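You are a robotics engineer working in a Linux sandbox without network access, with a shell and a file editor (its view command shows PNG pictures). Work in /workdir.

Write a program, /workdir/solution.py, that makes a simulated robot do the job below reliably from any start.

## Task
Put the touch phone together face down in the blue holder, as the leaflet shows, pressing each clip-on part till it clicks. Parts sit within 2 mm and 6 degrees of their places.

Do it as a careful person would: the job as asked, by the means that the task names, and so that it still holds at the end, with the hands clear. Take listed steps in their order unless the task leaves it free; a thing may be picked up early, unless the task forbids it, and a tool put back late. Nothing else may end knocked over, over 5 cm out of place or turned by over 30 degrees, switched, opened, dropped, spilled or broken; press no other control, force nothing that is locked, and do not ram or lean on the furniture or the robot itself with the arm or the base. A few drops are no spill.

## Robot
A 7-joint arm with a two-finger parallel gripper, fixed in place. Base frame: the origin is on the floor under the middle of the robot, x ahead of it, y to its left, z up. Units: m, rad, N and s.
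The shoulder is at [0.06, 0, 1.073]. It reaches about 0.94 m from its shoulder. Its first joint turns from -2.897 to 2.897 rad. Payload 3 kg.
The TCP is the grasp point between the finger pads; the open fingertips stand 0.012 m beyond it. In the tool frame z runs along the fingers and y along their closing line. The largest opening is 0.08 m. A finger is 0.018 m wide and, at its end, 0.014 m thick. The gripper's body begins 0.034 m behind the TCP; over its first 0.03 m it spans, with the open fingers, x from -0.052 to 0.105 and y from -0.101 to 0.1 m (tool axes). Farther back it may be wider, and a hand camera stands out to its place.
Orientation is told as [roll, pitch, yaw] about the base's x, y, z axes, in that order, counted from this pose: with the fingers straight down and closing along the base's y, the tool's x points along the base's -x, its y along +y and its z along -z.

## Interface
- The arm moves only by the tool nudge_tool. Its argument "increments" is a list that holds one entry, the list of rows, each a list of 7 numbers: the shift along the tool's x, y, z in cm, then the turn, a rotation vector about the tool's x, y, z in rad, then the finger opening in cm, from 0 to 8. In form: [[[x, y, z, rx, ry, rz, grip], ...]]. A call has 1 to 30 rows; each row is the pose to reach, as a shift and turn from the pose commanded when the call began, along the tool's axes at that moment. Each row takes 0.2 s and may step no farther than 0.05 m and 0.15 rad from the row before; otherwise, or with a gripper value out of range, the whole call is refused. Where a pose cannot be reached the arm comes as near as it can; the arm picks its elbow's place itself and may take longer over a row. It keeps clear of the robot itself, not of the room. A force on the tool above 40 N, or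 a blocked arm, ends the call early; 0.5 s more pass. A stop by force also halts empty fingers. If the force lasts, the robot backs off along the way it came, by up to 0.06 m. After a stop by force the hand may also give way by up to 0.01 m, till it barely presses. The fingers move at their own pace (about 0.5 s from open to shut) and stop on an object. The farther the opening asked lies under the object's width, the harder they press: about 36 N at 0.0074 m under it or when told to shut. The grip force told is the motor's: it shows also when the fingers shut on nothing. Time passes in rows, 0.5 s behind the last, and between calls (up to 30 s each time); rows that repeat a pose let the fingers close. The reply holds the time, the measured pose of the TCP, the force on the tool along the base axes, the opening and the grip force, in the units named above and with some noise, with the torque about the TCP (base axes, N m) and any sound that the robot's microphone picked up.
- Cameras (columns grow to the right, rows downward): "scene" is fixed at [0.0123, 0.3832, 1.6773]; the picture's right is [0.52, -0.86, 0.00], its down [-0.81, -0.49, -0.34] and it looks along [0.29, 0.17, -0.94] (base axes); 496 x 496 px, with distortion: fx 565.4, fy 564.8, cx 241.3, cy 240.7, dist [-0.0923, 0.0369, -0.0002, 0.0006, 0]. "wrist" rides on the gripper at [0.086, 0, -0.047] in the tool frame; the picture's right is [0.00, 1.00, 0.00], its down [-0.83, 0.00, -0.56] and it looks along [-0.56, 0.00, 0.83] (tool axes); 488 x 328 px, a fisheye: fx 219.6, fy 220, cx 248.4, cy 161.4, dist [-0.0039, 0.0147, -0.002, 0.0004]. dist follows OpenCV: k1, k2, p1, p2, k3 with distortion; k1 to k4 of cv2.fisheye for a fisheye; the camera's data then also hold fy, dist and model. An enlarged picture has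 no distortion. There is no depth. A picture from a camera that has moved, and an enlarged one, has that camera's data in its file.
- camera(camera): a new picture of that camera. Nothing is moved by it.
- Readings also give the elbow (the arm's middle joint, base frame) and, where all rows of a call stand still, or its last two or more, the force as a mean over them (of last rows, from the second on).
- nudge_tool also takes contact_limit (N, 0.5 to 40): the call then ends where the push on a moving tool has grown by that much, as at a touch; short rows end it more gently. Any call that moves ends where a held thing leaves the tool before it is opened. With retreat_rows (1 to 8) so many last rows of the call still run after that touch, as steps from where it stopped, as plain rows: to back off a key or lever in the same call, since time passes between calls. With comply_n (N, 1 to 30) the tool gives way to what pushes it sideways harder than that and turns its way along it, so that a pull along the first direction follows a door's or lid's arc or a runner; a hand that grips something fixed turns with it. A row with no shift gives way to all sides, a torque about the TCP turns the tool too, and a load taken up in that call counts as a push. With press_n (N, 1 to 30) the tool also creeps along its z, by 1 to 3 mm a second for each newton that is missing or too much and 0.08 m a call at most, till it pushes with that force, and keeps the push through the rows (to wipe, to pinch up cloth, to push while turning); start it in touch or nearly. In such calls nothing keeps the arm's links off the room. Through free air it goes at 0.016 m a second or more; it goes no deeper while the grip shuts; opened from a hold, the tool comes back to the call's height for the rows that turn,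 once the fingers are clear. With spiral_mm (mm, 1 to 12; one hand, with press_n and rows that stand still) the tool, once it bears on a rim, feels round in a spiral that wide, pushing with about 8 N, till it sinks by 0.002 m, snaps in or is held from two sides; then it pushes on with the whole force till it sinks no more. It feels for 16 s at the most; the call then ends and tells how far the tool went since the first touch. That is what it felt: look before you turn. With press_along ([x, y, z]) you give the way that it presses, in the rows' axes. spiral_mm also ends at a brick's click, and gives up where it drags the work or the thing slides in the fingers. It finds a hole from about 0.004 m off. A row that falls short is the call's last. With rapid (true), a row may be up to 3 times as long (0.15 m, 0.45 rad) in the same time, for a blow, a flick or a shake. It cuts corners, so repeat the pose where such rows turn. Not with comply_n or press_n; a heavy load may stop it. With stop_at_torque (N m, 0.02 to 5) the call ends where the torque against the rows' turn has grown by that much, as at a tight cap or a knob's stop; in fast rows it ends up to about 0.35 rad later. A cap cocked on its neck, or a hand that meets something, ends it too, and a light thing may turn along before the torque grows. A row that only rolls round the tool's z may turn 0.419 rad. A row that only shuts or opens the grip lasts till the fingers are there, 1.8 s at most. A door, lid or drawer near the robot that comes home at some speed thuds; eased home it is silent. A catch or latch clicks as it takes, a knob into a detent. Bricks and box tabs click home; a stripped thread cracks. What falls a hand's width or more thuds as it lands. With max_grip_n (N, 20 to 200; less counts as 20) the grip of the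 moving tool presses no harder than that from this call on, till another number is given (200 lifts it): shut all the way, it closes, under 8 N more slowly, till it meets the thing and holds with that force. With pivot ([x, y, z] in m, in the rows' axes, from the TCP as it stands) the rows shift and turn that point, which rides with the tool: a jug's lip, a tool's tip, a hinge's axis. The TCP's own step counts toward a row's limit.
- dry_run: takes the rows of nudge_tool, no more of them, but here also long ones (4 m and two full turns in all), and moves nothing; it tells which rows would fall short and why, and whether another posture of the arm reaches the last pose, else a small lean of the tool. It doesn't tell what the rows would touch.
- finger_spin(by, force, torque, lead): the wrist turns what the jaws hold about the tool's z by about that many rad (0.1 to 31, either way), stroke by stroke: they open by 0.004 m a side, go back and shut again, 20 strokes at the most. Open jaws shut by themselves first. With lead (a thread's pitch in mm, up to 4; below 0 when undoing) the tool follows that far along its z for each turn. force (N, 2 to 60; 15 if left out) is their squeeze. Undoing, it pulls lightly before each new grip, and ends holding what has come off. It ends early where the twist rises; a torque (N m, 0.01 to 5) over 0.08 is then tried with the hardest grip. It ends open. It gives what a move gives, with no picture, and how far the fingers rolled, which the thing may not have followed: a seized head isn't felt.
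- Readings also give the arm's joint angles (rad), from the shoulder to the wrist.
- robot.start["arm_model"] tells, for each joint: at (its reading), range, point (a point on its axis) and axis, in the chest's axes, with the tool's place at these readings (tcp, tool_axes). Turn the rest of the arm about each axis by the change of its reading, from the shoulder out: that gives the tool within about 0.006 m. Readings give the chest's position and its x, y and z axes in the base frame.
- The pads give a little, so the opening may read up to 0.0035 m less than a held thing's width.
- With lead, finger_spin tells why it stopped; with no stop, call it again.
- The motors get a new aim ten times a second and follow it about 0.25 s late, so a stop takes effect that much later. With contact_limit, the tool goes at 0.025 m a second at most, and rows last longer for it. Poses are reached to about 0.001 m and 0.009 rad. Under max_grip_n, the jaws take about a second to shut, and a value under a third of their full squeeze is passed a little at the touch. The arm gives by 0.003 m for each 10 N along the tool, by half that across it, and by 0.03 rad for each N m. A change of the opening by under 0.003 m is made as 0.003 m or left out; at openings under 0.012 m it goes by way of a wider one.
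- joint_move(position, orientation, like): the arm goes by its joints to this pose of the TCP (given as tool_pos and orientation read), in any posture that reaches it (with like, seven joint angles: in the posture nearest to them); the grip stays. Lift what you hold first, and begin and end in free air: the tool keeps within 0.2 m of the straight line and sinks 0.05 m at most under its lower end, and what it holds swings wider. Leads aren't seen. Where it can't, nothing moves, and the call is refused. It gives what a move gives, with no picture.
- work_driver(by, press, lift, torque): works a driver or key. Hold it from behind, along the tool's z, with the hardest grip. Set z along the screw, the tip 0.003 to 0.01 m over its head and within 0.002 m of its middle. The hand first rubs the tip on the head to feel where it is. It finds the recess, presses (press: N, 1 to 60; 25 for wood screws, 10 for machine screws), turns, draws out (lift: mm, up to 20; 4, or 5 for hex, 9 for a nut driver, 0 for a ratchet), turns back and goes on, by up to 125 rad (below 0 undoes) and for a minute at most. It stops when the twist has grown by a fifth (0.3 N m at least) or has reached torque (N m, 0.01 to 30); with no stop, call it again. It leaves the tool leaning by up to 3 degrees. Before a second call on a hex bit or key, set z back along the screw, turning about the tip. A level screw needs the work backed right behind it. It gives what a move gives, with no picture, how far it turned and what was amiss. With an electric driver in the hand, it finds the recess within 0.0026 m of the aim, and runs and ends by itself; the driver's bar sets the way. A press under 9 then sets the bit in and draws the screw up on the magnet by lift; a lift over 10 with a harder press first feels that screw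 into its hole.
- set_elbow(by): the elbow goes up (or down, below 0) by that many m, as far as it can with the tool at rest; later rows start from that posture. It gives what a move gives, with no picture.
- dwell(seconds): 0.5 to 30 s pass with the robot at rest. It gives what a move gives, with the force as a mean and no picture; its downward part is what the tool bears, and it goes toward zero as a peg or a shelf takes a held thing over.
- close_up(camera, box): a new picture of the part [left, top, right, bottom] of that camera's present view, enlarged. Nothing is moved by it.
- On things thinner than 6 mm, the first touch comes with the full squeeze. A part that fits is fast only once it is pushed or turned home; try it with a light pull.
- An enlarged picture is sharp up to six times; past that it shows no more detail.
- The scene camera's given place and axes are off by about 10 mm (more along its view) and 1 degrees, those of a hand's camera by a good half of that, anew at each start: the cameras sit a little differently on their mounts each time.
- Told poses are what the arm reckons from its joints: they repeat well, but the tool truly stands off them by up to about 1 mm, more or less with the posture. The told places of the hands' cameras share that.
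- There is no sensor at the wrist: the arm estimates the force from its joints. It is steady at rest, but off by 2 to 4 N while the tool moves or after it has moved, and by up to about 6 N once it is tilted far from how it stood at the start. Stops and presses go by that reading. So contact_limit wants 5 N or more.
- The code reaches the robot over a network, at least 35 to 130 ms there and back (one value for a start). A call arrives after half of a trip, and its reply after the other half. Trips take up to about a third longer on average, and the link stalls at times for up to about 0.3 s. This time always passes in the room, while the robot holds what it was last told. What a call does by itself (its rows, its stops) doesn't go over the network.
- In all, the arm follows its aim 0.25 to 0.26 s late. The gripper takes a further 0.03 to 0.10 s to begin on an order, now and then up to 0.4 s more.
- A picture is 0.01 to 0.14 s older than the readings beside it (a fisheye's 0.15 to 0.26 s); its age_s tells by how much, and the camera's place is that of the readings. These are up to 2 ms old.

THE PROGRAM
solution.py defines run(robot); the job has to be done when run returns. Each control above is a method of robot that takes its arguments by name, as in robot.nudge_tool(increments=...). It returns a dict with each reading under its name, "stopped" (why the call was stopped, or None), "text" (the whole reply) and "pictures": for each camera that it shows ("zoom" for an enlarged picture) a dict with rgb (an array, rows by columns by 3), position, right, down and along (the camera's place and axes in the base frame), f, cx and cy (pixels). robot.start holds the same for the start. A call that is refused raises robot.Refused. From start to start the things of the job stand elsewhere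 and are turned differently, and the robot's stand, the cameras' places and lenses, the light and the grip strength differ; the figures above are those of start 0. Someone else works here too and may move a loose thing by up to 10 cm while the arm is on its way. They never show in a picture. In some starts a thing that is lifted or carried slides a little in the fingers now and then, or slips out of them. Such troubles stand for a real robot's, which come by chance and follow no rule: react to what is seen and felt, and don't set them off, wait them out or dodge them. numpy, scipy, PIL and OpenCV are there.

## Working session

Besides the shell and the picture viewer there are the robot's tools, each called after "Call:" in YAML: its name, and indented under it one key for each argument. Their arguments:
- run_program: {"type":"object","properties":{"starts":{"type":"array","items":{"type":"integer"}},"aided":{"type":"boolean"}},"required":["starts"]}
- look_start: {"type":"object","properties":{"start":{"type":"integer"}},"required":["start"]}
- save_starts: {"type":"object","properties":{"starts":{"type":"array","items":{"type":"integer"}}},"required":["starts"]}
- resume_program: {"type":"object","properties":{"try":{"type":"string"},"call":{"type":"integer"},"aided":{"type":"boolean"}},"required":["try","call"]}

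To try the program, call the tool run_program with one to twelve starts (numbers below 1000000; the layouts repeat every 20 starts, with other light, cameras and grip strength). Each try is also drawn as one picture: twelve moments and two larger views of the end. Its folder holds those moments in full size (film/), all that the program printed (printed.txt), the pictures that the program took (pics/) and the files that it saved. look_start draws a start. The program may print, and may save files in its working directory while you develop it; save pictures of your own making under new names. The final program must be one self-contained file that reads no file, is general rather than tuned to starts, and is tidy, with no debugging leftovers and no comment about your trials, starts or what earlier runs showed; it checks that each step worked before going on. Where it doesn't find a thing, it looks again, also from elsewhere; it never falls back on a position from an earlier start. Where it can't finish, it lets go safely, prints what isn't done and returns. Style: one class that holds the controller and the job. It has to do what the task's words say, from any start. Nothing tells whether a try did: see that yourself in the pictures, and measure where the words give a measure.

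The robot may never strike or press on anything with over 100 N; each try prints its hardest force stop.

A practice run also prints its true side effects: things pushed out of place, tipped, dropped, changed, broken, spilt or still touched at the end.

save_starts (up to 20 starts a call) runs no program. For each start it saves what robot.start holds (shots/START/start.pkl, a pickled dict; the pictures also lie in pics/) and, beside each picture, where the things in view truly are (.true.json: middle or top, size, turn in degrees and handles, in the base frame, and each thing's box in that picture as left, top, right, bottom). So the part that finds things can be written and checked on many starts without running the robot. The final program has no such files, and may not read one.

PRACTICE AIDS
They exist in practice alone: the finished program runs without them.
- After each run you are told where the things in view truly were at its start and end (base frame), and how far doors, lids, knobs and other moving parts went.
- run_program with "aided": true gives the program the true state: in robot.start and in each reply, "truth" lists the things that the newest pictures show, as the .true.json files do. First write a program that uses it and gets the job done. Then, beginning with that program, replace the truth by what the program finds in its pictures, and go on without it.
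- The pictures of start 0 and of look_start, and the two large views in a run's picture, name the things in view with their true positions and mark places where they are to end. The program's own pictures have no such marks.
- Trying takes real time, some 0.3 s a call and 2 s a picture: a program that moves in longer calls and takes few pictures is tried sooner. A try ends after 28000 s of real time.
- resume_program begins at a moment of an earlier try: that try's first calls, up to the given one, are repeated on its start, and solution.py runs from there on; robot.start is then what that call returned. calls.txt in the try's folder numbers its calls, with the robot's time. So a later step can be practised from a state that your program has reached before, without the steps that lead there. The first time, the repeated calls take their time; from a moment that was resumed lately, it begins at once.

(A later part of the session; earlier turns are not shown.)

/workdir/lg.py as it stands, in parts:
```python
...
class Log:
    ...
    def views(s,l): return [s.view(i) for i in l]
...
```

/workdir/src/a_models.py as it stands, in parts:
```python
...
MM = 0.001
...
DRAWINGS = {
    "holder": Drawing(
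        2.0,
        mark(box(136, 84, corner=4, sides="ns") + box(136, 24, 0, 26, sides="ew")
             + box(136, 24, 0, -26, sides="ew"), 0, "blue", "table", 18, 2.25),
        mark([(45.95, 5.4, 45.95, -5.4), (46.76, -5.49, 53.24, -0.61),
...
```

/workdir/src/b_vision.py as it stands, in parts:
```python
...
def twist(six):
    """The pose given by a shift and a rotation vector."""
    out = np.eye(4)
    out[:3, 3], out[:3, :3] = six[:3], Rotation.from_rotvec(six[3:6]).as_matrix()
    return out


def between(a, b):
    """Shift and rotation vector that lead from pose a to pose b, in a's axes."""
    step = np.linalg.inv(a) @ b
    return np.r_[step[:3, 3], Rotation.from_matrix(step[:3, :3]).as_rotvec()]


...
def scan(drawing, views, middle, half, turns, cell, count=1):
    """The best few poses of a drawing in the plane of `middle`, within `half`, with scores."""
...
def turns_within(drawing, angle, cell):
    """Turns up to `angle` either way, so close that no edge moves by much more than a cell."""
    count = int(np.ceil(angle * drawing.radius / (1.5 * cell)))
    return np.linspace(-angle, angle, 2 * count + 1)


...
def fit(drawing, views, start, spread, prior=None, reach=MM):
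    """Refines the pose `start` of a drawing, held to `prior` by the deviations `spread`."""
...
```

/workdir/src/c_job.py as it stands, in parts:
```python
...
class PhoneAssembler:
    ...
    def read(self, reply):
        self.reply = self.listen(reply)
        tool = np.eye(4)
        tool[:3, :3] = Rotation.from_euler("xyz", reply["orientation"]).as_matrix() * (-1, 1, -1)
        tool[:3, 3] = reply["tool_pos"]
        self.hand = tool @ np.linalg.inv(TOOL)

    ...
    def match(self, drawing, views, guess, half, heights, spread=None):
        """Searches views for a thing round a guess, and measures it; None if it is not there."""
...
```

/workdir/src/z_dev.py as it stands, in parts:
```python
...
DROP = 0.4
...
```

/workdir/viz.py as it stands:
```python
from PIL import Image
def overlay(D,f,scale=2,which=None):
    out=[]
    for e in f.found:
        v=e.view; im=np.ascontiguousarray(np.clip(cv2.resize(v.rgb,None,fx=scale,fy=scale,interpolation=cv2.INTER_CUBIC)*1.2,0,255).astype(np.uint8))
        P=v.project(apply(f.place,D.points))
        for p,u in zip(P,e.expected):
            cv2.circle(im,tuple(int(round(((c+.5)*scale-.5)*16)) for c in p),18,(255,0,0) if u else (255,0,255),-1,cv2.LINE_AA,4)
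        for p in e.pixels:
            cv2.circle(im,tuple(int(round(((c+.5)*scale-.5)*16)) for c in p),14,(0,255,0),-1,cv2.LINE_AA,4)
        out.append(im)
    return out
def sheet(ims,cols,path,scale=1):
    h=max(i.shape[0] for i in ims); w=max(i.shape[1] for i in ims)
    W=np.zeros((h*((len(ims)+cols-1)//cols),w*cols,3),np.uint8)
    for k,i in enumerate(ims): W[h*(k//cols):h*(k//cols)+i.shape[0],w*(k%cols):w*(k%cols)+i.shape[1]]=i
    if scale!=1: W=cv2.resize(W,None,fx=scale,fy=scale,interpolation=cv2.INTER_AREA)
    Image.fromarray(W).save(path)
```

View /workdir/pics/o.png

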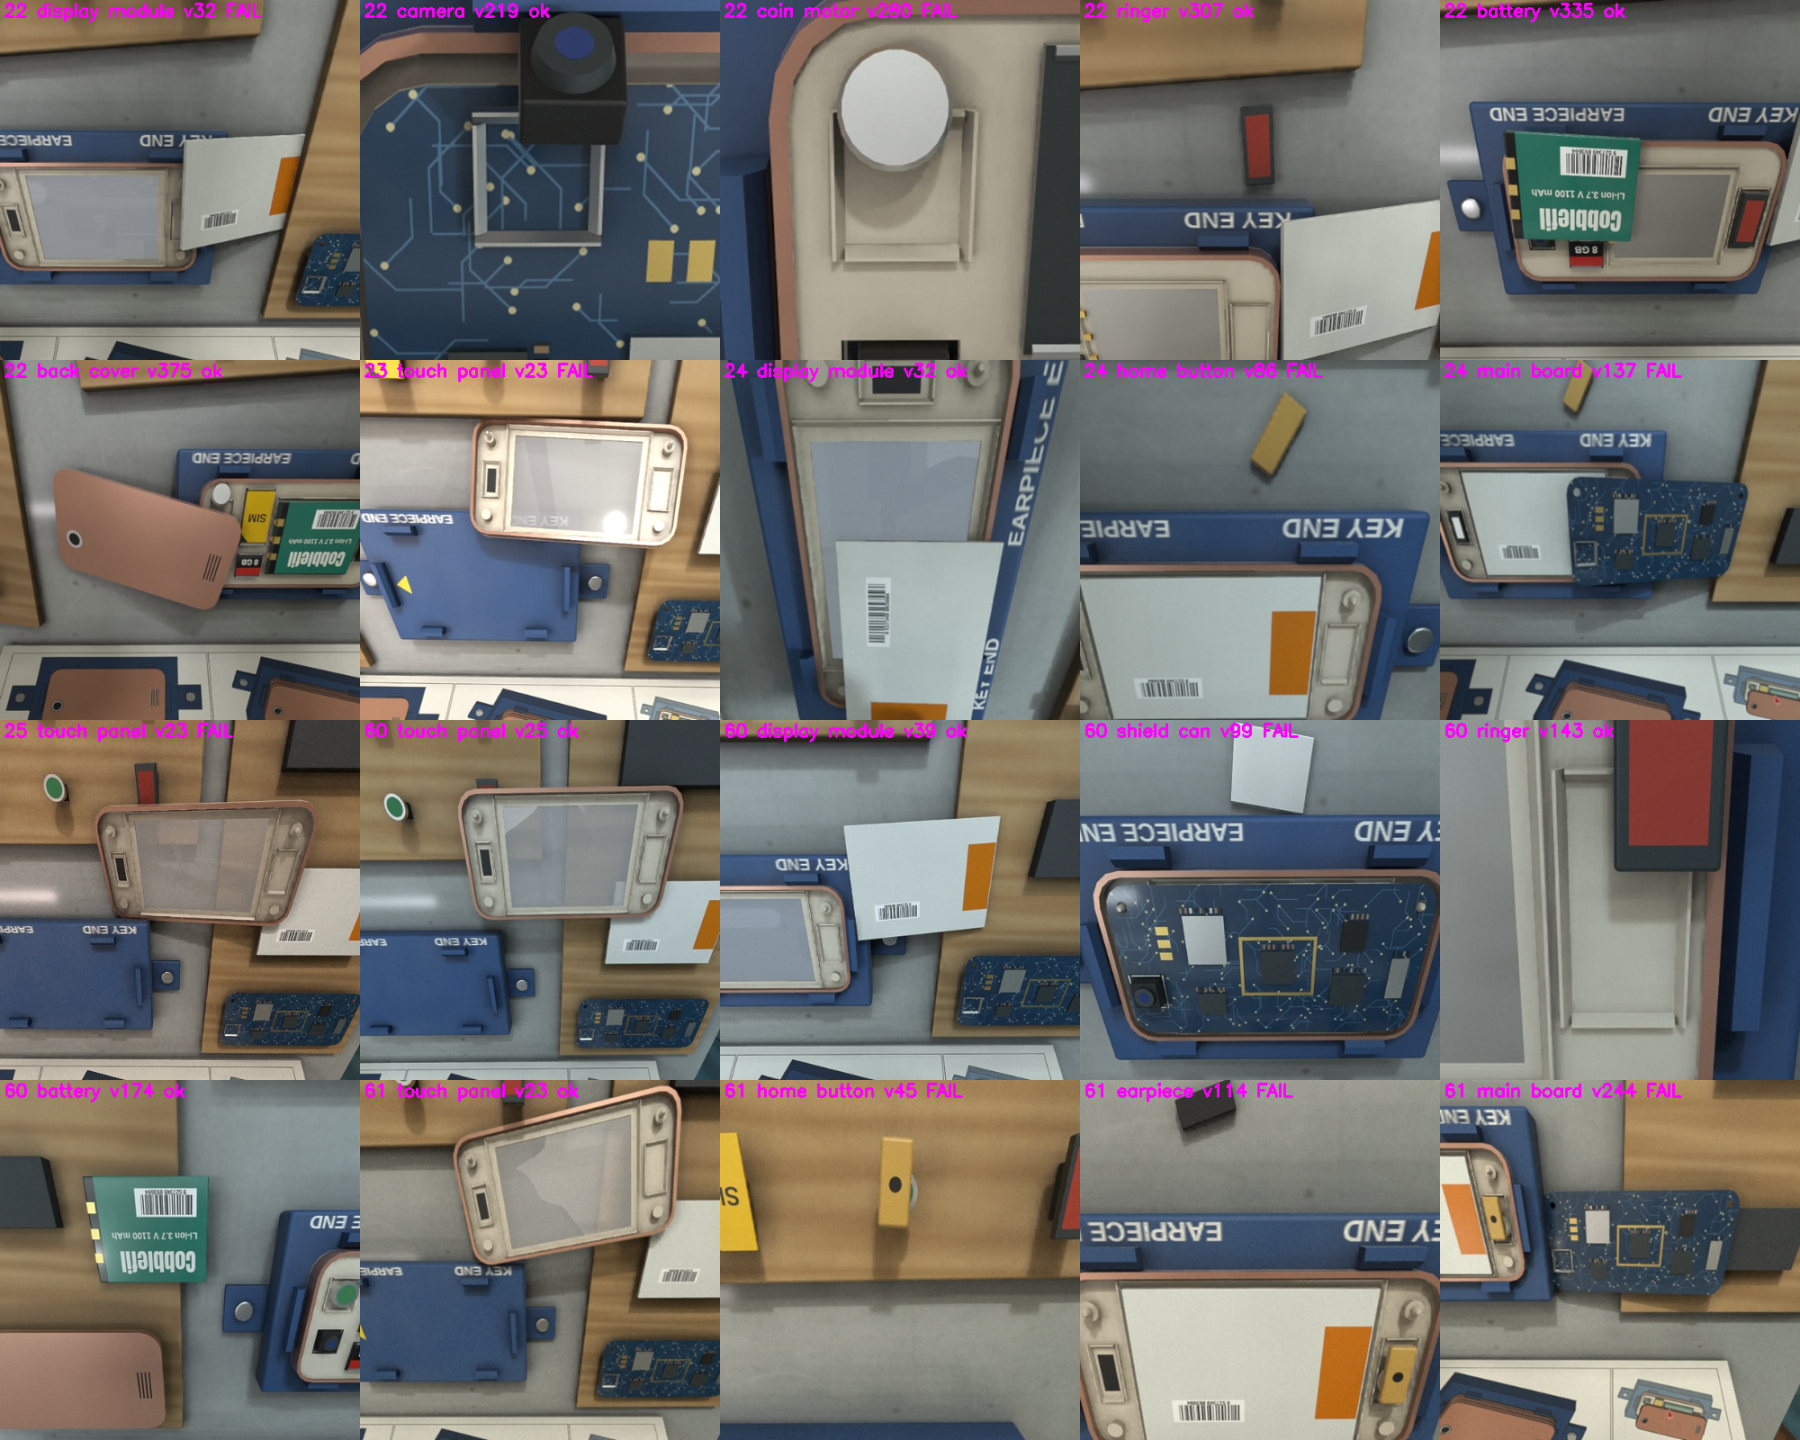

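```bash
cd /workdir && show(){ echo "== $1 $2"; sed -n "/DROP $2/,/=====/p" runs/035_start$1/out.txt | grep -vE "drift|settle|truth-in" | sed -n "3,$3p" | cut -c1-135; }; show 22 display 10; show 24 main 9; show 61 main 14; show 24 display 24
```

```text
== 22 display
c89 candidates 0.51[-79.07 -10.55 -14.   206.01] 0.42[ -73.07  -34.55   10.   -412.01] 0.41[-14.57   2.95  -2.   -51.5 ]
c93 match display module 0.42 [   1.13   -3.37   -5.53  -85.03 -211.06 -161.99] q=0.44 w=0.43 fit#9 v33
c97 match display module 0.32 [ -12.45    7.86   -9.74  245.98 -104.89  113.02] q=0.25 w=0.25 fit#10 v35
c99 candidates 0.54[-79.07 -13.55 -14.    51.5 ] 0.41[ -73.07  -30.05   10.   -412.01] 0.41[ -17.57    1.45  -14.   -103.  ]
c103 match display module 0.47 [   2.14    0.44   -3.74  -95.75 -225.04   11.55] q=0.44 w=0.44 fit#11 v38
c107 match display module 0.21 [-11.71   4.44 -14.88 214.51  11.73 155.68] q=0.22 w=0.14 fit#12 v40
c119 candidates 0.55[-82.5 -16.   -2.  150. ] 0.41[-9.5  2.  -2.  -0. ] 0.41[ 198.5 -141.5   -2.  -100. ]
c123 match display module 0.27 [  4.5    0.4    2.17  -0.05   0.12 -29.88] q=0.25 w=0.17 fit#13 v48
== 24 main
c416 candidates 0.50[-69.55   4.46 -14.     0.  ]
c422 match main board 0.30 [  -3.68   -1.17    6.6     4.55 -289.64  -14.48] q=0.57 w=0.11 fit#50 v138
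c424 candidates 0.44[-71.05   2.96 -14.     0.  ]
c430 match main board 0.30 [  -1.69    0.16    6.62    6.02 -290.17  -13.85] q=0.56 w=0.05 fit#51 v142
c444 candidates 
c456 candidates 
c456 FAILED ^^^^^^ |   File "solution.py", line 1350, in fit_part |     super().fit_part(part) |     ~~~~~~~~~~~~~~~~^^^^^^ |   File "s
== 61 main
c738 candidates 0.60[-119.92   12.07   -2.      0.  ]
c744 match main board 0.83 [  0.13   0.37  -1.86   3.09 132.15  -2.82] q=0.93 w=0.80 fit#97 v245
c749 gripped main board 0.0493 17.40 [0.4, -0.7, -0.1] [0.12 0.   2.84]
c750 held main board 0.0493 [ 0.34 -0.07 -0.1  -1.77  1.29 -1.7 ] q=0.98 w=0.90 fit#98 v248
c754 hold main board 0.0000 v249
c758 lowered main board False [ 0.11 -0.36  4.27  3.23 -5.72 -2.27] 0.67 [1.7, -0.9, 0.2]
c766 match main board 0.74 [-0.06  0.08  2.04  1.05 36.28  6.21] q=0.94 w=0.87 fit#99 v250
c766 seated main board [-0.06  0.08  2.04  1.05 36.28  6.21] 3.94
c769 COAXED main board [-0.37  0.64  1.61  2.    2.    1.41] [1.7, -1.2, 3.4]
c774 base touch panel [ 0.05  0.26 -0.04  0.04  0.19 -0.84] q=1.00 w=1.00 fit#100 v253
c780 match main board 0.74 [-0.01 -0.31  1.94  0.76 37.57  2.96] q=0.93 w=0.86 fit#101 v255
c780 seated main board [-0.01 -0.31  1.94  0.76 37.57  2.96] 3.91
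== 24 display
c91 match display module 0.28 [ -0.04   1.34   2.27 -40.29   2.97  -1.29] q=0.46 w=0.12 fit#9 v32
c91 match display module 0.21 [   0.64    0.89    5.45 -103.6   -15.47   -6.6 ] q=0.41 w=0.07 fit#10 v32
c93 candidates 0.77[-30.46  -5.92  -2.     0.  ] 0.43[ -52.96   28.58   10.   1236.04] 0.41[  14.54   -4.42   -2.   3141.59]
c97 match display module 0.79 [  3.93  -0.9    8.71 -45.74  55.97  -7.04] q=0.84 w=0.79 fit#11 v35
c99 touched [-0.12  0.04  2.95  0.93 -0.83  0.83]
c99 TROUBLE the fingers found no room beside the display module [-26.48  -6.65   8.66 -44.78  55.16  -6.22]
c102 candidates 0.78[-26.52  -6.82  10.     0.  ] 0.46[ -64.02   32.18   -2.   1493.54]
c106 match display module 0.80 [  0.07   0.08   8.88 -47.24  57.94  -6.7 ] q=0.93 w=0.91 fit#12 v38
c114 REPLY ['stopped in row 1: the force on the tool passed its limit at ']
c114 gripped display module 0.0099 0.0000 [-0.5, 1.5, 0.9] [-21.67   0.    -1.45]
c114 TROUBLE the display module is not in the fingers [ -4.73  -6.23   6.06 -46.72  57.21  -8.12]
c118 candidates 0.81[-30.95   0.76  -2.    51.5 ] 0.46[ -66.95   33.76   -2.   1493.54] 0.44[  -62.45   -38.24    10.   -1493.54]
c122 match display module 0.82 [  2.09  -1.43   8.41 -48.14  67.37  -8.44] q=0.82 w=0.77 fit#13 v41
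c125 touched [-21.72   0.97   2.25  12.16  -1.35   5.04]
c125 TROUBLE the fingers found no room beside the display module [-50.35  -0.38   9.06 -37.52  65.14  47.7 ]
c128 candidates 0.80[-30.3   -0.56  -2.    51.5 ] 0.51[ -69.3    35.44   -2.   1596.55]
c132 match display module 0.83 [  1.61  -0.09   8.29 -45.85  69.1   -9.08] q=0.88 w=0.84 fit#14 v44
c134 touched [0.04 0.63 3.12 6.11 6.05 1.97]
c134 TROUBLE the fingers found no room beside the display module [-28.47   0.23   8.37 -41.57  74.13  44.01]
c137 candidates 0.80[-31.68   0.94  -2.    51.5 ] 0.51[ -69.18   35.44   -2.   1596.55]
c141 match display module 0.83 [  2.77  -1.62   8.37 -46.47  67.65  -8.74] q=0.81 w=0.76 fit#15 v47
c144 MOVED touch panel [386. 626. 764. -45.] [385. 625. 768. -45.]
```

```bash
cd /workdir && sed -n '/^c106 /,/^c116 /p' runs/035_start24/out.txt | cut -c1-130; grep -E "^c11[1-5] " runs/035_start24/replies.txt | cut -c1-520; echo; sed -n '/DROP shield/,/=====/p' runs/035_start60/out.txt | grep -v drift | tail -8 | cut -c1-200;  grep -E "^c35[2-4] " runs/035_start60/replies.txt | cut -c1-620
```

```text
c106 drift [ 0.03 -0.02  0.17  0.21  0.31 -0.38]
c106 match display module 0.80 [  0.07   0.08   8.88 -47.24  57.94  -6.7 ] q=0.93 w=0.91 fit#12 v38
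c108 settle [ 0.35  0.41  1.2   0.39 -4.83  1.38]
c109 settle [-0.14  0.65  1.18  2.45 -5.78  0.34]
c110 settle [ 0.26 -0.    1.08  0.51  3.25 -0.24]
c111 settle [ 0.12 -0.17  1.07 -1.49  3.25 -0.23]
c112 settle [ 0.12 -0.    0.98  0.51  3.25 -0.24]
c113 settle [-0.41  0.25  0.65  2.56 -3.69 -1.56]
c114 REPLY ['stopped in row 1: the force on the tool passed its limit at ']
c114 gripped display module 0.0099 0.0000 [-0.5, 1.5, 0.9] [-21.67   0.    -1.45]
c114 TROUBLE the display module is not in the fingers [ -4.73  -6.23   6.06 -46.72  57.21  -8.12]
c118 drift [ 0.15  0.04 -0.   -1.12 -0.31  0.34]
c118 candidates 0.81[-30.95   0.76  -2.    51.5 ] 0.46[ -66.95   33.76   -2.   1493.54] 0.44[  -62.45   -38.24    10.   -1493.54]
c120 drift [ 0.19  0.12  0.09 -0.85  0.47  0.97]
c122 drift [-0.37 -0.03 -0.34  1.2   0.34  0.79]
c122 match display module 0.82 [  2.09  -1.43   8.41 -48.14  67.37  -8.44] q=0.82 w=0.77 fit#13 v41
c124 settle [ 0.12  0.87  3.64  9.62 -3.05 -2.03]
c125 touched [-21.72   0.97   2.25  12.16  -1.35   5.04]
c125 TROUBLE the fingers found no room beside the display module [-50.35  -0.38   9.06 -37.52  65.14  47.7 ]
c128 drift [-0.2   0.2  -0.32 -0.58  0.77 -0.59]
c128 candidates 0.80[-30.3   -0.56  -2.    51.5 ] 0.51[ -69.3    35.44   -2.   1596.55]
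c130 drift [-0.09 -0.1  -0.12  0.51 -0.6   1.18]
c132 drift [-0.33 -0.03 -0.08  0.76  0.77 -0.2 ]
c132 match display module 0.83 [  1.61  -0.09   8.29 -45.85  69.1   -9.08] q=0.88 w=0.84 fit#14 v44
c134 touched [0.04 0.63 3.12 6.11 6.05 1.97]
c134 TROUBLE the fingers found no room beside the display module [-28.47   0.23   8.37 -41.57  74.13  44.01]
c137 drift [ 0.17 -0.2   0.21 -0.94 -1.   -0.43]
c137 candidates 0.80[-31.68   0.94  -2.    51.5 ] 0.51[ -69.18   35.44   -2.   1596.55]
c139 drift [-0.03  0.41  0.12  0.12  0.    0.54]
c141 drift [-0.09  0.09  0.16  0.03 -0.25  0.41]
c141 match display module 0.83 [  2.77  -1.62   8.37 -46.47  67.65  -8.74] q=0.81 w=0.76 fit#15 v47
c143 settle [-0.35  0.14  0.05 -2.26  0.51  1.38]
c144 MOVED touch panel [386. 626. 764. -45.] [385. 625. 768. -45.]
c144 gripped display module 0.0090 15.10 [20.5, 22.9, 11.0] [-22.14   0.   -14.44]
c144 TROUBLE the display module is not in the fingers [-6.2  15.   18.06 -8.18 72.88 32.78]
c145 MOVED touch panel [385. 625. 768. -45.] [387. 627. 762. -45.]
c148 drift [-0.03 -0.05  0.09 -0.92  0.88 -0.37]
c148 candidates 0.81[-31.83  -0.54  -2.    51.5 ] 0.50[ -67.83   35.46   -2.   1493.54]
c150 drift [-0.07 -0.22  0.14 -0.47  0.13 -0.2 ]
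c152 drift [ 0.01 -0.26 -0.15 -0.51 -0.05 -0.13]
c152 match display module 0.83 [  2.24  -0.84   8.48 -45.79  71.43  11.51] q=0.84 w=0.80 fit#16 v50
c154 touched [-22.02   0.71   1.95   9.66  -1.55  -2.91]
c154 TROUBLE the fingers found no room beside the display module [-51.38  -1.8    8.97 -38.02  68.92  59.76]
c157 drift [ 0.2   0.21 -0.24  0.37  0.25  0.  ]
c157 candidates 0.79[-29.55  -1.26  10.    51.5 ] 0.51[ -68.55   36.24   -2.   1545.05]
c159 drift [ 0.27 -0.    0.08  0.52 -1.03  0.5 ]
c161 drift [-0.14  0.11  0.27  0.82 -0.02 -0.96]
c161 match display module 0.81 [ -0.08  -0.01   8.44 -45.1   70.79  11.05] q=0.85 w=0.81 fit#17 v53
c163 settle [-0.65  0.25  3.05  5.1   0.17 -4.42]
c164 touched [-0.41  0.46  2.83 11.31  3.73  6.7 ]
c164 TROUBLE the fingers found no room beside the display module [-29.87  -0.7    8.27 -35.5   73.85  68.73]
c167 drift [ 0.08 -0.04  0.21 -1.8  -0.43 -1.03]
c167 candidates 0.80[-31.12   0.22  -2.    51.5 ] 0.50[ -68.62   36.22   -2.   1545.05]
c169 drift [-0.06 -0.13  0.05  0.24  0.03 -0.24]
c171 drift [-0.18 -0.53 -0.11  0.11  0.14 -0.48]
c171 match display module 0.83 [  1.56  -1.39   8.28 -45.22  69.77  11.25] q=0.86 w=0.82 fit#18 v56
c173 settle [ 0.27  0.04  0.13  0.46 -2.28  6.24]
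c174 gripped display module 0.0570 18.40 [-1.2, 2.7, 0.1] [-21.65   0.     1.35]
c174 TROUBLE the display module is not in the fingers [ -8.01   0.05   2.47 -45.83  66.77  56.  ]
c178 drift [ 0.07 -0.16 -0.09 -0.14 -0.01  0.22]
c178 candidates 0.80[-30.99  -1.08  -2.    51.5 ] 0.51[ -66.99   34.92   -2.   1493.54]
c180 drift [ 0.21 -0.17  0.36 -0.71 -0.76 -0.08]
c182 drift [-0.04  0.18 -0.13  1.42  0.19 -1.57]
c182 match display module 0.83 [  1.56  -0.74   8.35 -44.11  71.64  14.53] q=0.84 w=0.80 fit#19 v59
c184 touched [-22.18  -0.34   2.22  -0.63  -2.11   3.97]
c184 TROUBLE the fingers found no room beside the display module [-51.3   -3.39   9.17 -46.36  68.45  70.04]
c187 drift [-0.09  0.14  0.18 -0.22 -0.6  -0.68]
c187 candidates 0.79[-32.4   -1.74  -2.    51.5 ] 0.50[ -68.4    35.76   -2.   1545.05]
c189 drift [-0.41  0.3   0.06  0.06  0.36  0.36]
c191 drift [-0.    0.17 -0.03 -0.29  0.5   0.27]
c191 match display module 0.83 [  2.79  -0.18   8.46 -44.43  71.95  14.42] q=0.86 w=0.82 fit#20 v62
c193 settle [0.16 0.73 3.03 6.75 2.62 3.29]
c194 touched [-0.13  0.9   2.75 11.9  -2.29  1.11]
c194 TROUBLE the fingers found no room beside the display module [-29.6   -0.75   8.17 -34.27  68.92  66.62]
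c197 drift [ 0.29  0.03 -0.32 -1.65  0.02 -0.23]
c197 candidates 0.79[-32.6   -1.77  -2.    51.5 ] 0.50[ -68.6    35.73   -2.   1545.05]
c199 drift [-0.02  0.22  0.08  0.03 -0.88  0.99]
c201 drift [ 0.18 -0.01 -0.04  1.5   0.05 -0.7 ]
c201 match display module 0.82 [  3.02  -0.15   8.46 -42.1   71.14  13.71] q=0.83 w=0.78 fit#21 v65
c203 settle [ 0.37 -0.23 -0.51 -2.15  3.68 -2.04]
c204 settle [-0.63  0.1  -0.17 -2.15  3.68 -2.04]
c205 gripped display module 0.0000 11.00 [1.3, 1.8, 0.5] [-21.52   0.    -1.61]
c205 TROUBLE the display module is not in the fingers [ -8.03  -0.53   5.57 -46.33  68.48  69.04]
c209 drift [-0.15 -0.04 -0.13 -1.32  0.67 -0.01]
c209 candidates 0.78[-37.08  -3.26  10.   103.  ] 0.44[ -70.08   32.74   -2.   1442.04] 0.43[   9.42   -3.26   10.   3090.09]
c211 drift [ 0.08  0.2  -0.2  -0.4  -0.25  1.13]
c213 drift [-0.09  0.02  0.06 -0.07  0.81 -0.49]
c213 match display module 0.81 [  0.7    0.36   8.91 -43.53  83.89   6.85] q=0.82 w=0.77 fit#22 v68
c215 settle [-0.38 -0.    0.2   4.13 -0.11  2.48]
c216 gripped display module 0.0493 18.50 [-0.3, 1.7, 0.1] [22.11  0.    1.31]
c217 truth-in-hand [23.14 -0.34  2.73]
c217 held display module 0.0493 [  0.58  -0.5    0.06  -2.8    1.21 -24.8 ] q=0.94 w=0.92 fit#23 v70
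c221 settle [-0.21 -0.39 -0.61  1.99 -3.   -4.36]
c226 drift [-0.25 -0.05  0.13  0.31  0.75  0.36]
c228 drift [ 0.24  0.13 -0.05  1.23 -0.93  0.81]
c228 match display module 0.83 [ 0.17 -0.45  0.1  -1.12 -4.98 -4.78] q=0.95 w=0.94 fit#24 v71
c230 settle [ 0.24 -0.03  0.49  3.1  -2.02 -0.79]
c231 settle [-0.54 -0.11 -0.31  3.1  -2.02 -0.79]
c232 gripped display module 0.0490 18.20 [0.6, 2.0, 0.9] [0.54 0.   1.71]
c233 truth-in-hand [-0.   0.9  2.7]
c233 held display module 0.0490 [ 0.2   0.05 -0.18 -2.22  3.56  1.17] q=0.87 w=0.79 fit#25 v73
c237 truth-in-hand [-0.28  0.48  2.9 ]
c237 hold display module 0.0000 v74
c238 settle [ 0.07 -0.21 -0.57 -0.22  5.57  4.21]
c239 lowered display module False [-0.12  0.16  5.76 -0.22  5.57  4.21] 0.23 [1.0, 0.2, -0.1]
c243 drift [ 0.25 -0.28 -0.08 -0.01 -1.21  0.26]
c245 drift [ 0.09 -0.09 -0.08  0.11 -0.72  0.17]
c245 match display module 0.80 [  1.1   -0.76   0.89  -1.9  -37.87 -14.75] q=0.95 w=0.94 fit#26 v75
c245 seated display module [  1.1   -0.76   0.89  -1.9  -37.87 -14.75] 2.31
c247 settle [-0.03 -0.08 -0.07 -5.    2.   -1.22]
c248 COAXED display module [ 0.51 -0.26  0.73 -3.    2.   -1.95] [0.6, 0.6, 4.7]
c251 drift [-0.37  0.03 -0.03  0.06  0.25 -0.11]
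c253 drift [ 0.08  0.38  0.21 -0.01  0.33  0.06]
c253 base touch panel [-0.82 -0.07  0.12 -0.07 -0.24 -0.13] q=1.00 w=1.00 fit#27 v77
c255 drift [ 0.21  0.07  0.36  0.09 -0.1   0.31]
c257 drift [-0.37  0.06  0.1   0.32  0.01  0.16]
c257 match display module 0.80 [ -0.62  -0.4   -0.21  -1.59 -17.     3.77] q=0.92 w=0.89 fit#28 v79
c257 seated display module [ -0.62  -0.4   -0.21  -1.59 -17.     3.77] 0.44
c257 ===== home button
c259 drift [ 0.27 -0.07  0.06 -0.53  0.91  0.07]
c261 drift [ 0.2  -0.06  0.3  -0.73 -1.12 -1.19]
c261 base touch panel [-0.36 -0.18  0.07  0.15  0.3   1.34] q=1.00 w=1.00 fit#29 v81
c261 candidates 0.55[ -23.6 -148.8   -2.   100. ] 0.47[  26.8 -105.6   -2.  -100. ] 0.44[ 201.6 -119.2   -2.     0. ]
c263 drift [-0.04  0.15 -0.07 -1.4   0.02  0.14]
c265 drift [-0.27 -0.06 -0.25 -0.33 -0.06 -0.99]
c265 match home button 0.74 [  -0.44    0.03    0.22   -0.39   -0.08 -106.27] q=0.90 w=0.81 fit#30 v83
c267 settle [ 0.14  0.1   0.21 -5.1   0.39 -1.39]
c268 gripped home button 0.0070 26.20 [1.6, 1.8, 1.6] [-0.09  0.    1.38]
c269 truth-in-hand [ 0.06 -0.39  3.4 ]
c269 held home button 0.0070 [ 0.02  0.1   0.   -5.34  0.07 -0.05] q=0.95 w=0.78 fit#31 v85
c272 DROP home button 0.70 [-18.88 -44.67  26.13]
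c275 TROUBLE test drop [  -18.12   -33.28    26.03     1.57     4.71 -1569.46]
c280 drift [-0.16 -0.28  0.17 -0.24 -0.22 -0.31]
c280 candidates 0.43[ -18.9  -50.7  -14.  2764.6]
c282 drift [ 0.08 -0.    0.18  0.42 -0.33 -1.48]
c284 drift [ 0.02  0.21 -0.2   0.15  0.36  0.35]
c284 match home button 0.36 [   0.8    -0.84  -14.94   -9.51   -5.08 -171.77] q=0.38 w=0.34 fit#32 v87
c286 drift [ 0.08  0.14  0.16  0.02 -0.14  0.25]
c286 candidates 0.43[ -17.3   -50.7   -14.   2513.27]
c288 drift [-0.16  0.28 -0.14 -0.49  0.94 -0.31]
c290 drift [ 0.11 -0.15 -0.17 -0.65  1.35  0.08]
c290 match home button 0.31 [  -0.61   -2.59  -18.52 -696.65   35.82    8.17] q=0.44 w=0.22 fit#33 v90
c292 drift [ 0.21 -0.19  0.01  0.01 -0.72  0.16]
c294 drift [ 0.31 -0.24 -0.27 -0.23  0.71  0.49]
c296 drift [ 0.01 -0.11 -0.17 -0.75 -0.32  0.78]
c298 drift [ 0.22  0.2   0.28 -0.41  0.04  0.63]
c300 drift [ 0.09  0.18 -0.11  0.03 -1.17 -1.15]
c302 drift [ 0.01 -0.12 -0.05  0.56 -0.67 -0.6 ]
c302 candidates 0.48[  26.8 -105.6   -2.  -100. ] 0.45[ 201.6 -119.2   -2.     0. ] 0.43[200. -42.  -2.   0.]
c304 drift [-0.06  0.   -0.17  0.09  0.45  0.85]
c306 drift [ 0.12 -0.22  0.29  0.11 -1.1   0.12]
c306 match home button 0.52 [-6.39 -0.7  -1.56 -0.02  0.11 97.67] q=0.49 w=0.42 fit#34 v98
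c308 drift [-0.09 -0.27  0.02 -0.93 -0.89  0.71]
c310 drift [ 0.02 -0.51 -0.26  0.91  0.64 -0.65]
c312 drift [-0.04  0.15  0.05 -0.68  0.76 -0.8 ]
c312 match home button 0.36 [-0.93  0.22 -1.89  0.   -0.01  2.65] q=0.16 w=0.13 fit#35 v100
c314 drift [ 0.02  0.02  0.14 -0.61 -0.71 -0.42]
c316 drift [ 0.16  0.19 -0.12 -0.68 -0.05 -0.35]
c316 match home button 0.32 [ 0.58 -1.26  1.84  0.02 -0.02  2.94] q=0.38 w=0.32 fit#36 v103
c318 drift [ 0.08 -0.22  0.02 -1.    0.14 -0.  ]
c320 drift [ 0.07  0.32  0.17  0.67 -0.13  0.28]
c322 drift [-0.    0.18 -0.05  0.39 -0.61  0.1 ]
c324 drift [-0.29  0.17  0.2   0.31 -0.39 -0.13]
c326 drift [-0.27 -0.07  0.03  0.82 -0.1  -0.15]
c328 drift [ 0.03  0.05  0.19 -1.02  0.45  0.46]
c328 candidates 0.50[  26.   -111.2    10.   3015.93] 0.48[  196.    -136.8    -14.   -1507.96] 0.48[  29.2   -91.6    10.   2387.
c330 drift [ 0.15  0.03  0.34 -0.16  0.04 -0.94]
c332 drift [ 0.02  0.41  0.12  0.65  0.65 -0.03]
c332 match home button 0.53 [  -6.3     4.16   -0.32 -211.05   40.56  132.13] q=0.63 w=0.58 fit#37 v111
c334 drift [ 0.06 -0.07 -0.12 -0.64  0.79  0.35]
c336 drift [-0.09  0.13 -0.08  0.21  1.19  0.35]
c336 match home button 0.32 [   4.28    2.3    -1.84 -236.35   39.99  -22.87] q=0.41 w=0.42 fit#38 v113
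c338 drift [ 0.31  0.19  0.16 -0.09 -0.03  0.19]
c340 drift [ 0.2  -0.15 -0.07 -0.13  0.06 -0.17]
c340 match home button 0.46 [   1.97   -1.47   -1.35 -220.62 -129.25 -192.52] q=0.38 w=0.14 fit#39 v115
c340 FAILED the home button was not found
c341 ===== earpiece
c343 drift [ 0.24 -0.15  0.04 -0.96 -0.28  1.26]
c345 drift [ 0.04  0.08 -0.1   1.86 -0.58  0.39]
c345 base touch panel [ 0.03 -0.02  0.04  0.18 -0.07 -1.24] q=0.99 w=0.99 fit#40 v117
c345 candidates 0.66[ -71.6 -148.8   -2.     0. ] 0.52[ 34.8 -18.8  -2.    0. ] 0.50[34.8 22.  -2.   0. ]
c347 drift [ 0.2   0.01  0.24  0.64  0.32 -0.79]
c349 drift [-0.24  0.12 -0.19  0.47  0.37 -0.76]
c349 match earpiece 0.89 [-0.46 -0.26  0.31 -0.18 -0.01 -0.48] q=1.00 w=1.00 fit#41 v119
c351 settle [-0.34 -0.29 -0.28  2.98 -1.82 -1.19]
c352 gripped earpiece 0.0051 20.40 [0.7, 1.2, 2.6] [0.33 0.   1.47]
c353 truth-in-hand [-0.45  0.4   3.4 ]
c353 held earpiece 0.0051 [-0.02 -0.17 -0.02 -2.47  0.03 -0.75] q=1.00 w=1.00 fit#42 v121
c357 truth-in-hand [-0.31 -0.6   2.6 ]
c357 hold earpiece 0.0000 v122
c358 settle [-0.28  0.07  0.31 -4.03  2.53  0.12]
c359 lowered earpiece False [-0.14 -0.07  2.78 -4.03  2.53  0.12] 0.21 [0.0, 1.5, 1.6]
c361 settle [ 0.21 -0.2   0.43 -4.    5.    0.88]
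c362 settle [ 0.58  0.13 -0.37  5.    4.    0.86]
c363 gripped earpiece 0.0051 20.10 [0.7, -0.1, -0.3] [-0.79  0.   -0.93]
c364 truth-in-hand [-1.01  0.23  0.6 ]
c364 held earpiece 0.0051 [-0.06  0.37  0.05  0.1   0.03 -0.39] q=1.00 w=1.00 fit#43 v123
c366 settle [ 0.23 -0.29  0.33  4.97 -1.9   0.49]
c367 settle [ 0.23 -0.39  0.33 -4.03 -1.9   1.48]
c368 settle [ 0.23 -0.25 -0.27 -4.03 -1.9   1.48]
c369 lowered earpiece False [ 0.3  -0.32  5.25 -4.03 -1.9   1.48] 0.73 [1.2, 2.0, 0.8]
c373 drift [-0.16  0.    0.11 -1.   -0.65  0.66]
c375 drift [-0.32 -0.17  0.03  0.57 -0.91  0.05]
c375 match earpiece 0.83 [-0.22 -0.27 -0.05 15.41  7.02 -4.67] q=1.00 w=1.00 fit#44 v124
c375 seated earpiece [-0.22 -0.27 -0.05 15.41  7.02 -4.67] 0.0779
c375 ===== main board
c377 drift [0.08 0.44 0.1  1.13 0.3  0.29]
c379 drift [ 0.07 -0.08 -0.23  1.47  0.28  0.84]
c379 base touch panel [-0.17  0.08  0.01  0.01 -0.09  0.07] q=1.00 w=1.00 fit#45 v126
c379 candidates 0.64[-178.5   33.5   -2.     0. ]
c381 drift [-0.06 -0.02 -0.34  0.68 -1.34  0.07]
c383 drift [-0.02  0.05 -0.03  0.84  0.11 -1.4 ]
c385 drift [ 0.08 -0.13  0.1   0.71 -1.07  0.35]
c385 match main board 0.73 [ 0.76 -0.45 -0.11  0.5  -1.64 -1.57] q=0.97 w=0.94 fit#46 v128
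c385 pull 0.0251
c387 drift [-0.06 -0.24 -0.11  0.97  0.27 -0.57]
c389 drift [-0.04 -0.1   0.1   0.74 -0.27  0.36]
c389 match stand 0.71 [ 0.17  0.18  0.13 -0.4  -3.54 -0.44] q=0.77 w=0.77 fit#47 v131
c392 stand 0.0358
c393 MOVED panel rest [227. 719. 748. -45.] [207. 700. 748. -45.]
c397 drift [-0.35 -0.27 -0.06 -0.5  -0.58 -1.29]
c399 drift [ 0.    0.03  0.02 -0.27  0.97 -0.02]
c401 drift [-0.14 -0.03 -0.15 -0.23  1.32  0.29]
c401 match main board 0.75 [-0.64  0.17  0.21 -0.2  -2.17 -0.94] q=0.96 w=0.63 fit#48 v133
c403 settle [-0.03  0.06  0.33 -0.3   1.81  1.05]
c404 gripped main board 0.0493 16.80 [1.5, 0.9, 1.3] [0.09 0.   2.57]
c405 truth-in-hand [-0.37 -0.23  3.7 ]
c405 held main board 0.0493 [-0.07  0.08  0.02 -1.26  1.18 -1.16] q=0.98 w=0.80 fit#49 v136
c408 DROP main board 0.68 [-57.83   1.85  26.13]
c411 TROUBLE test drop [-44.07   1.39  25.93   2.    -0.    -2.47]
c416 drift [-0.11 -0.11  0.11 -0.51  0.55 -0.79]
c416 candidates 0.50[-69.55   4.46 -14.     0.  ]
c418 drift [-0.16  0.18 -0.06  0.5   0.29  1.72]
c420 drift [-0.2   0.37 -0.11  0.16 -0.13 -0.58]
c422 drift [ 0.   -0.11  0.07 -0.04  1.94  0.43]
c422 match main board 0.30 [  -3.68   -1.17    6.6     4.55 -289.64  -14.48] q=0.57 w=0.11 fit#50 v138
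c424 drift [-0.42 -0.22 -0.01  0.05  1.44  0.78]
c424 candidates 0.44[-71.05   2.96 -14.     0.  ]
c426 drift [-0.11 -0.15 -0.09  0.15  1.13  0.47]
c428 drift [ 0.04 -0.31  0.16  0.2   1.43  0.25]
c430 drift [-0.11 -0.35 -0.01  0.13  1.44  0.55]
c430 match main board 0.30 [  -1.69    0.16    6.62    6.02 -290.17  -13.85] q=0.56 w=0.05 fit#51 v142
c432 drift [ 0.08  0.03  0.22  0.25 -0.34 -0.22]
c434 drift [ 0.15  0.14  0.16 -0.18 -0.59 -0.62]
c436 drift [ 0.74 -0.53  0.42  1.59 -1.5  -0.41]
c438 drift [ 0.18 -0.08  0.08 -0.67 -1.41 -0.32]
c440 drift [ 0.03  0.13  0.11 -0.69 -0.94 -0.01]
c442 drift [ 0.5   0.15 -0.31  0.81 -0.23  0.8 ]
c444 drift [ 0.42 -0.15 -0.03 -1.09 -1.38 -0.51]
c444 candidates 
c446 drift [-0.15 -0.05 -0.12 -0.5   0.19  0.71]
c448 drift [ 0.42 -0.1  -0.03 -0.73 -0.37  0.66]
c450 drift [ 0.04  0.02 -0.16  0.7  -0.57  0.81]
c452 drift [-0.12  0.08  0.15 -0.47 -0.66  0.1 ]
c454 drift [ 0.17 -0.17 -0.27 -0.16  0.03  0.09]
c456 drift [ 0.04 -0.21  0.04 -1.36 -1.06 -1.05]
c456 candidates 
c456 FAILED ^^^^^^ |   File "solution.py", line 1350, in fit_part |     super().fit_part(part) |     ~~~~~~~~~~~~~~~~^^^^^^ |   Fi
c459 drift [ 0.01 -0.06 -0.25 -0.19 -0.66  0.78]
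c461 drift [-0.16  0.41  0.    1.82  0.39 -0.67]
c461 match stand 0.72 [-0.92  0.15  0.62 -0.37 -3.39 -1.36] q=0.75 w=0.75 fit#52 v158
c464 stand 0.0358
c465 MOVED panel rest [207. 700. 748. -45.] [227. 719. 748. -45.]
c111 nudge_tool 7 [-0.01 -0.    0.04 -0.    0.   -0.    5.96] {'contact_limit': 7} STOP= None | clock: 188.8 | tool_pos: [0.3785, 0.6239, 0.7761] | orientation: [0.049, -0.061, 2.347] | ft_force: [0.0, -0.9, 4.2] | mean force: [-0.05, -0.93, 4.41] | ft_torque: [-0.07, 0.03, -0.13] | grip_width: 0.0608 | grip_force: 0.0 | joint angles: [0.831, 0.915, 0.311, 1.504, -0.243, 0.794, -1.147] | joints allow a turn about the tool's z of: [3.665, -2.793]
c112 nudge_tool 7 [-0.01 -0.01  0.04  0.    0.   -0.    5.96] {'contact_limit': 7} STOP= None | clock: 190.7 | tool_pos: [0.3786, 0.624, 0.776] | orientation: [0.047, -0.061, 2.347] | ft_force: [-0.1, -1.7, 5.1] | mean force: [-0.18, -1.76, 5.56] | ft_torque: [-0.01, 0.0, -0.1] | grip_width: 0.0608 | grip_force: 0.0 | joint angles: [0.831, 0.916, 0.309, 1.504, -0.244, 0.792, -1.145] | joints allow a turn about the tool's z of: [3.665, -2.793]
c113 nudge_tool 7 [-0.01 -0.    0.03 -0.    0.   -0.    5.96] {'contact_limit': 7} STOP= None | clock: 192.7 | tool_pos: [0.3783, 0.6246, 0.7757] | orientation: [0.045, -0.054, 2.346] | ft_force: [-1.4, -1.6, 5.0] | mean force: [-1.49, -1.57, 4.96] | ft_torque: [0.01, -0.08, -0.22] | grip_width: 0.0608 | grip_force: 0.0 | joint angles: [0.836, 0.915, 0.305, 1.504, -0.25, 0.791, -1.138] | joints allow a turn about the tool's z of: [3.665, -2.793]
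c114 nudge_tool 6 [0. 0. 0. 0. 0. 0. 0.] {'max_grip_n': 20} STOP= stopped in row 1: the force on the tool passed its limit at 40 N (the readings are from after the stop); the commanded pose is now the measured one | clock: 195.4 | tool_pos: [0.3789, 0.6247, 0.7758] | orientation: [0.047, -0.057, 2.346] | ft_force: [-0.5, 1.5, 0.9] | mean force: [2.11, 1.26, 5.24] | ft_torque: [-0.14, 0.02, -0.13] | grip_width: 0.0099 | grip_force: 0.0 | joint angles: [0.833, 0.916, 0.309, 1.501, -0.246, 0.794, -1.141] | joints allo
c115 nudge_tool 6 [0.   0.   0.   0.   0.   0.   1.59] {} STOP= None | clock: 197.4 | tool_pos: [0.379, 0.6247, 0.7759] | orientation: [0.047, -0.057, 2.346] | ft_force: [0.2, 1.6, 0.0] | mean force: [0.0, 1.66, 0.25] | ft_torque: [-0.17, 0.04, -0.12] | grip_width: 0.0157 | grip_force: 0.0 | joint angles: [0.833, 0.916, 0.309, 1.501, -0.246, 0.796, -1.141] | joints allow a turn about the tool's z of: [3.665, -2.793] | stops so far: 1, the hardest at 40 N

c326 candidates 0.42[ 201.6 -149.6   -2.     0. ]
c330 match shield can 0.40 [-1.09  0.09  0.93 -0.03  0.08 -2.79] q=0.31 w=0.14 fit#37 v107
c342 candidates 0.48[  220.8  -123.2    10.  -1570.8] 0.44[  131.2  -127.2   -14.  -1570.8] 0.44[  123.6     69.2     10.   -3141.59]
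c347 match shield can 0.46 [  9.06  -0.71  18.8  -10.35 -69.89  10.76] q=0.39 w=0.22 fit#38 v115
c351 match shield can 0.35 [  -4.02    0.74    1.19 -341.09   19.98    5.75] q=0.46 w=0.32 fit#39 v117
c354 REPLY ['stopped in row 2: the force on the tool passed its limit at ']
c354 FAILED the arm was stopped on its way: stopped in row 2: the force on the tool passed its limit at 43 N (the readings are from after the stop); the commanded pose is now the measured one
c355 ===== inner frame
c352 nudge_tool 16 [19.66 -7.24 -1.04  0.   -0.    1.57  8.  ] {} STOP= None | clock: 613.6 | tool_pos: [0.4365, 0.6737, 0.8178] | orientation: [-0.057, 0.0, 2.368] | ft_force: [-13.0, -8.6, 13.0] | mean force: [-13.22, -8.92, 13.49] | ft_torque: [1.34, -1.56, 0.52] | grip_width: 0.0797 | grip_force: 0.0 | joint angles: [1.171, 1.016, -0.162, 1.173, 0.154, 0.911, -1.37] | joints allow a turn about the tool's z of: [3.665, -2.443]
c354 nudge_tool 5 [ 7.12  0.21  1.84 -0.06  0.    0.01  8.  ] {} STOP= stopped in row 2: the force on the tool passed its limit at 43 N (the readings are from after the stop); the commanded pose is now the measured one | clock: 615.0 | tool_pos: [0.4411, 0.6701, 0.8197] | orientation: [-0.084, 0.007, 2.379] | ft_force: [-3.8, -6.3, 5.7] | ft_torque: [0.77, -0.7, -0.15] | grip_width: 0.0797 | grip_force: 0.0 | joint angles: [1.171, 0.99, -0.164, 1.22, 0.143, 0.862, -1.382] | joints allow a turn about the tool's z of: [3.665, -2.443] | stops so far: 1, the hardest at 43 N | stopped in row 2: the force on the tool p
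```

```bash
cd /workdir && cat > t35.py <<'E'
exec(open('lg.py').read())
import re
def astray_cases(run):
    out=[]
    for d in sorted(glob.glob('runs/%03d_start*'%run)):
        s=d.split('start')[1]; G=Log('%d:%s'%(run,s)); L=open(d+'/out.txt').read().split('\n')
        for i,l in enumerate(L):
            m=re.match(r'c(\d+) DROP (.*?) 0\.',l)
            if not m or not DRAWINGS[m[2]].large: continue
            j=next(j for j in range(i,len(L)) if ' candidates ' in L[j])
            mm=next(re.search(r'\[(.*?)\] q=(\S+) w=(\S+) fit#(\d+)',x) for x in L[j:] if ' match ' in x)
            w,n,pl,vs=G.fits[int(mm[4])]
            guess=pl@np.linalg.inv(twist(np.array(mm[1].split(),float)/1000))
            out.append((s,n,G,G.views(vs),guess,pl,float(mm[2])))
    return out
def tilted(D,views,guess):
    cell=D.radius/35; peaks=[]
    for z,roll,pitch in itertools.product(np.arange(-15,16,3)*MM,np.linspace(-.45,.45,7),np.linspace(-.4,.4,7)):
        peaks+=scan(D,views,guess@twist([0,0,z,roll,pitch,0]),(12*MM,12*MM),turns_within(D,.15,cell),cell)
    return sorted(peaks,key=lambda p:-p[0])
if __name__=='__main__':
  spread = np.array([5 * MM, 5 * MM, 5 * MM, 0.15, 0.15, 0.1])
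  for s,n,G,V,guess,pl,q in astray_cases(35):
    D=DRAWINGS[n]; t=time.time(); P=tilted(D,V,guess); t=time.time()-t
    print(s,n,'old q',q,between(guess,pl)*1000,'%.1fs'%t)
    for sc,p in P[:3]:
        r=fit(D,V,fit(D,V,p,spread,reach=3*MM).place,spread,reach=1.5*MM)
        sc2,_=scan(D,V,r.place,(.6*MM,.6*MM),[0],.6*MM)[0]
        print('    %.2f'%sc,between(guess,r.place)*1000,'s %.2f q %.2f w %.2f'%(sc2,r.quality,r.weakest))
E
timeout 560 python3 t35.py
```

```text
22 display module old q 0.44 [   1.13   -3.37   -5.53  -85.03 -211.06 -161.99] 6.2s
    0.64 [   0.63   -4.34    1.9   -41.33 -472.32 -187.79] s 0.73 q 0.95 w 0.93
    0.63 [   0.65   -4.34    1.93  -40.37 -472.36 -187.64] s 0.73 q 0.93 w 0.91
    0.57 [   0.63   -4.34    1.9   -41.45 -472.29 -187.81] s 0.73 q 0.95 w 0.94
22 battery old q 0.9 [  0.79  -0.42  15.44  -1.98 -78.12 -52.89] 6.3s
    0.65 [  0.79  -0.42  15.44  -2.15 -78.26 -52.83] s 0.71 q 0.90 w 0.81
    0.62 [  0.79  -0.42  15.44  -2.2  -78.16 -52.85] s 0.71 q 0.90 w 0.80
    0.60 [  0.79  -0.42  15.44  -2.17 -78.27 -52.83] s 0.71 q 0.90 w 0.81
22 back cover old q 0.31 [   0.04   -1.48   -8.57 -307.65  -15.94    7.1 ] 4.9s
    0.49 [  -0.22    5.95  -12.68 -214.96  -86.28 -162.93] s 0.65 q 0.30 w 0.05
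    0.48 [  -0.51    5.54  -15.48  -21.89  -84.33 -125.77] s 0.61 q 0.17 w 0.06
    0.48 [   0.43   -2.48   -8.39 -477.41  -57.91    6.89] s 0.60 q 0.27 w 0.05
23 touch panel old q 0.94 [  0.76   4.22   1.55 469.22  57.11 -93.6 ] 6.6s
    0.63 [  0.9    4.14   1.98 480.01  65.25 -95.28] s 0.74 q 0.95 w 0.88
    0.62 [  0.9    4.13   1.98 480.01  65.26 -95.28] s 0.74 q 0.95 w 0.88
    0.60 [  0.9    4.13   1.98 480.01  65.26 -95.28] s 0.74 q 0.95 w 0.88
24 display module old q 0.84 [  3.93  -0.9    8.71 -45.74  55.97  -7.04] 6.1s
    0.77 [  3.93  -0.9    8.71 -45.88  56.09  -7.  ] s 0.79 q 0.85 w 0.81
    0.76 [  3.93  -0.9    8.71 -45.87  56.08  -7.01] s 0.79 q 0.85 w 0.81
    0.74 [  3.94   0.34  12.41 -78.85 -59.12  30.58] s 0.67 q 0.58 w 0.42
24 main board old q 0.57 [  -3.68   -1.17    6.6     4.55 -289.64  -14.48] 7.4s
    0.50 [   1.12   -1.25    7.96    2.66 -291.58  -14.26] s 0.71 q 0.94 w 0.89
    0.48 [   1.12   -1.25    7.96    2.68 -291.57  -14.26] s 0.71 q 0.94 w 0.89
    0.42 [   1.12   -1.25    7.96    2.67 -291.56  -14.26] s 0.71 q 0.94 w 0.89
25 touch panel old q 0.52 [  -0.33   -0.45    0.57 -253.05  147.92   42.78] 6.5s
    0.63 [   0.05   -0.54    2.91 -292.43  199.15   64.46] s 0.55 q 0.89 w 0.83
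    0.63 [  -0.96    0.89   -5.28 -264.05   47.37    8.47] s 0.53 q 0.34 w 0.07
    0.62 [  0.01   1.86   1.23 253.01  62.06  -1.4 ] s 0.43 q 0.34 w 0.31
60 touch panel old q 0.9 [-1.92 -0.54  4.43 -6.64 -8.44 10.99] 6.4s
    0.61 [  -1.12   -0.26    0.17   49.65 -123.1    10.77] s 0.55 q 0.28 w 0.12
    0.61 [  -1.56    0.92   -2.9   256.7  -138.92    6.41] s 0.55 q 0.23 w 0.20
    0.60 [  -1.41    0.19   -1.9   157.1  -139.96   11.47] s 0.58 q 0.26 w 0.11
60 display module old q 0.98 [   1.89    0.23   -1.29    0.45 -163.12    5.76] 5.4s
    0.75 [   1.89    0.23   -1.29    0.53 -163.03    5.77] s 0.77 q 0.99 w 0.98
    0.73 [   1.89    0.23   -1.29    0.49 -163.03    5.77] s 0.77 q 0.99 w 0.98
    0.72 [   1.89    0.23   -1.29    0.47 -163.04    5.77] s 0.77 q 0.99 w 0.98
60 battery old q 0.99 [-0.06  0.69 -6.82 -2.1  -1.21 -0.41] 5.4s
    0.75 [-0.06  0.69 -6.83 -2.23 -1.17 -0.44] s 0.77 q 0.99 w 0.99
    0.73 [-0.06  0.69 -6.83 -2.22 -1.16 -0.44] s 0.77 q 0.99 w 0.99
    0.70 [-0.06  0.69 -6.83 -2.23 -1.17 -0.44] s 0.77 q 0.99 w 0.99
61 touch panel old q 0.99 [  1.23   1.18  -0.17 180.85  32.04 -29.04] 6.3s
    0.65 [  1.07   1.9   -1.79 324.85  18.3  -28.42] s 0.62 q 0.54 w 0.39
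    0.65 [  1.11   2.66  -2.97 410.25   9.46 -24.25] s 0.56 q 0.41 w 0.25
    0.64 [  1.13   1.38  -0.5  217.48  28.25 -31.06] s 0.72 q 0.75 w 0.53
61 main board old q 0.93 [  0.13   0.37  -1.86   3.09 132.15  -2.82] 7.1s
    0.60 [  0.12   0.37  -1.86   2.99 132.48  -2.77] s 0.83 q 0.92 w 0.80
    0.60 [  0.12   0.37  -1.86   2.98 132.48  -2.77] s 0.83 q 0.92 w 0.80
    0.60 [  0.12   0.37  -1.86   3.01 132.48  -2.77] s 0.83 q 0.92 w 0.80
```

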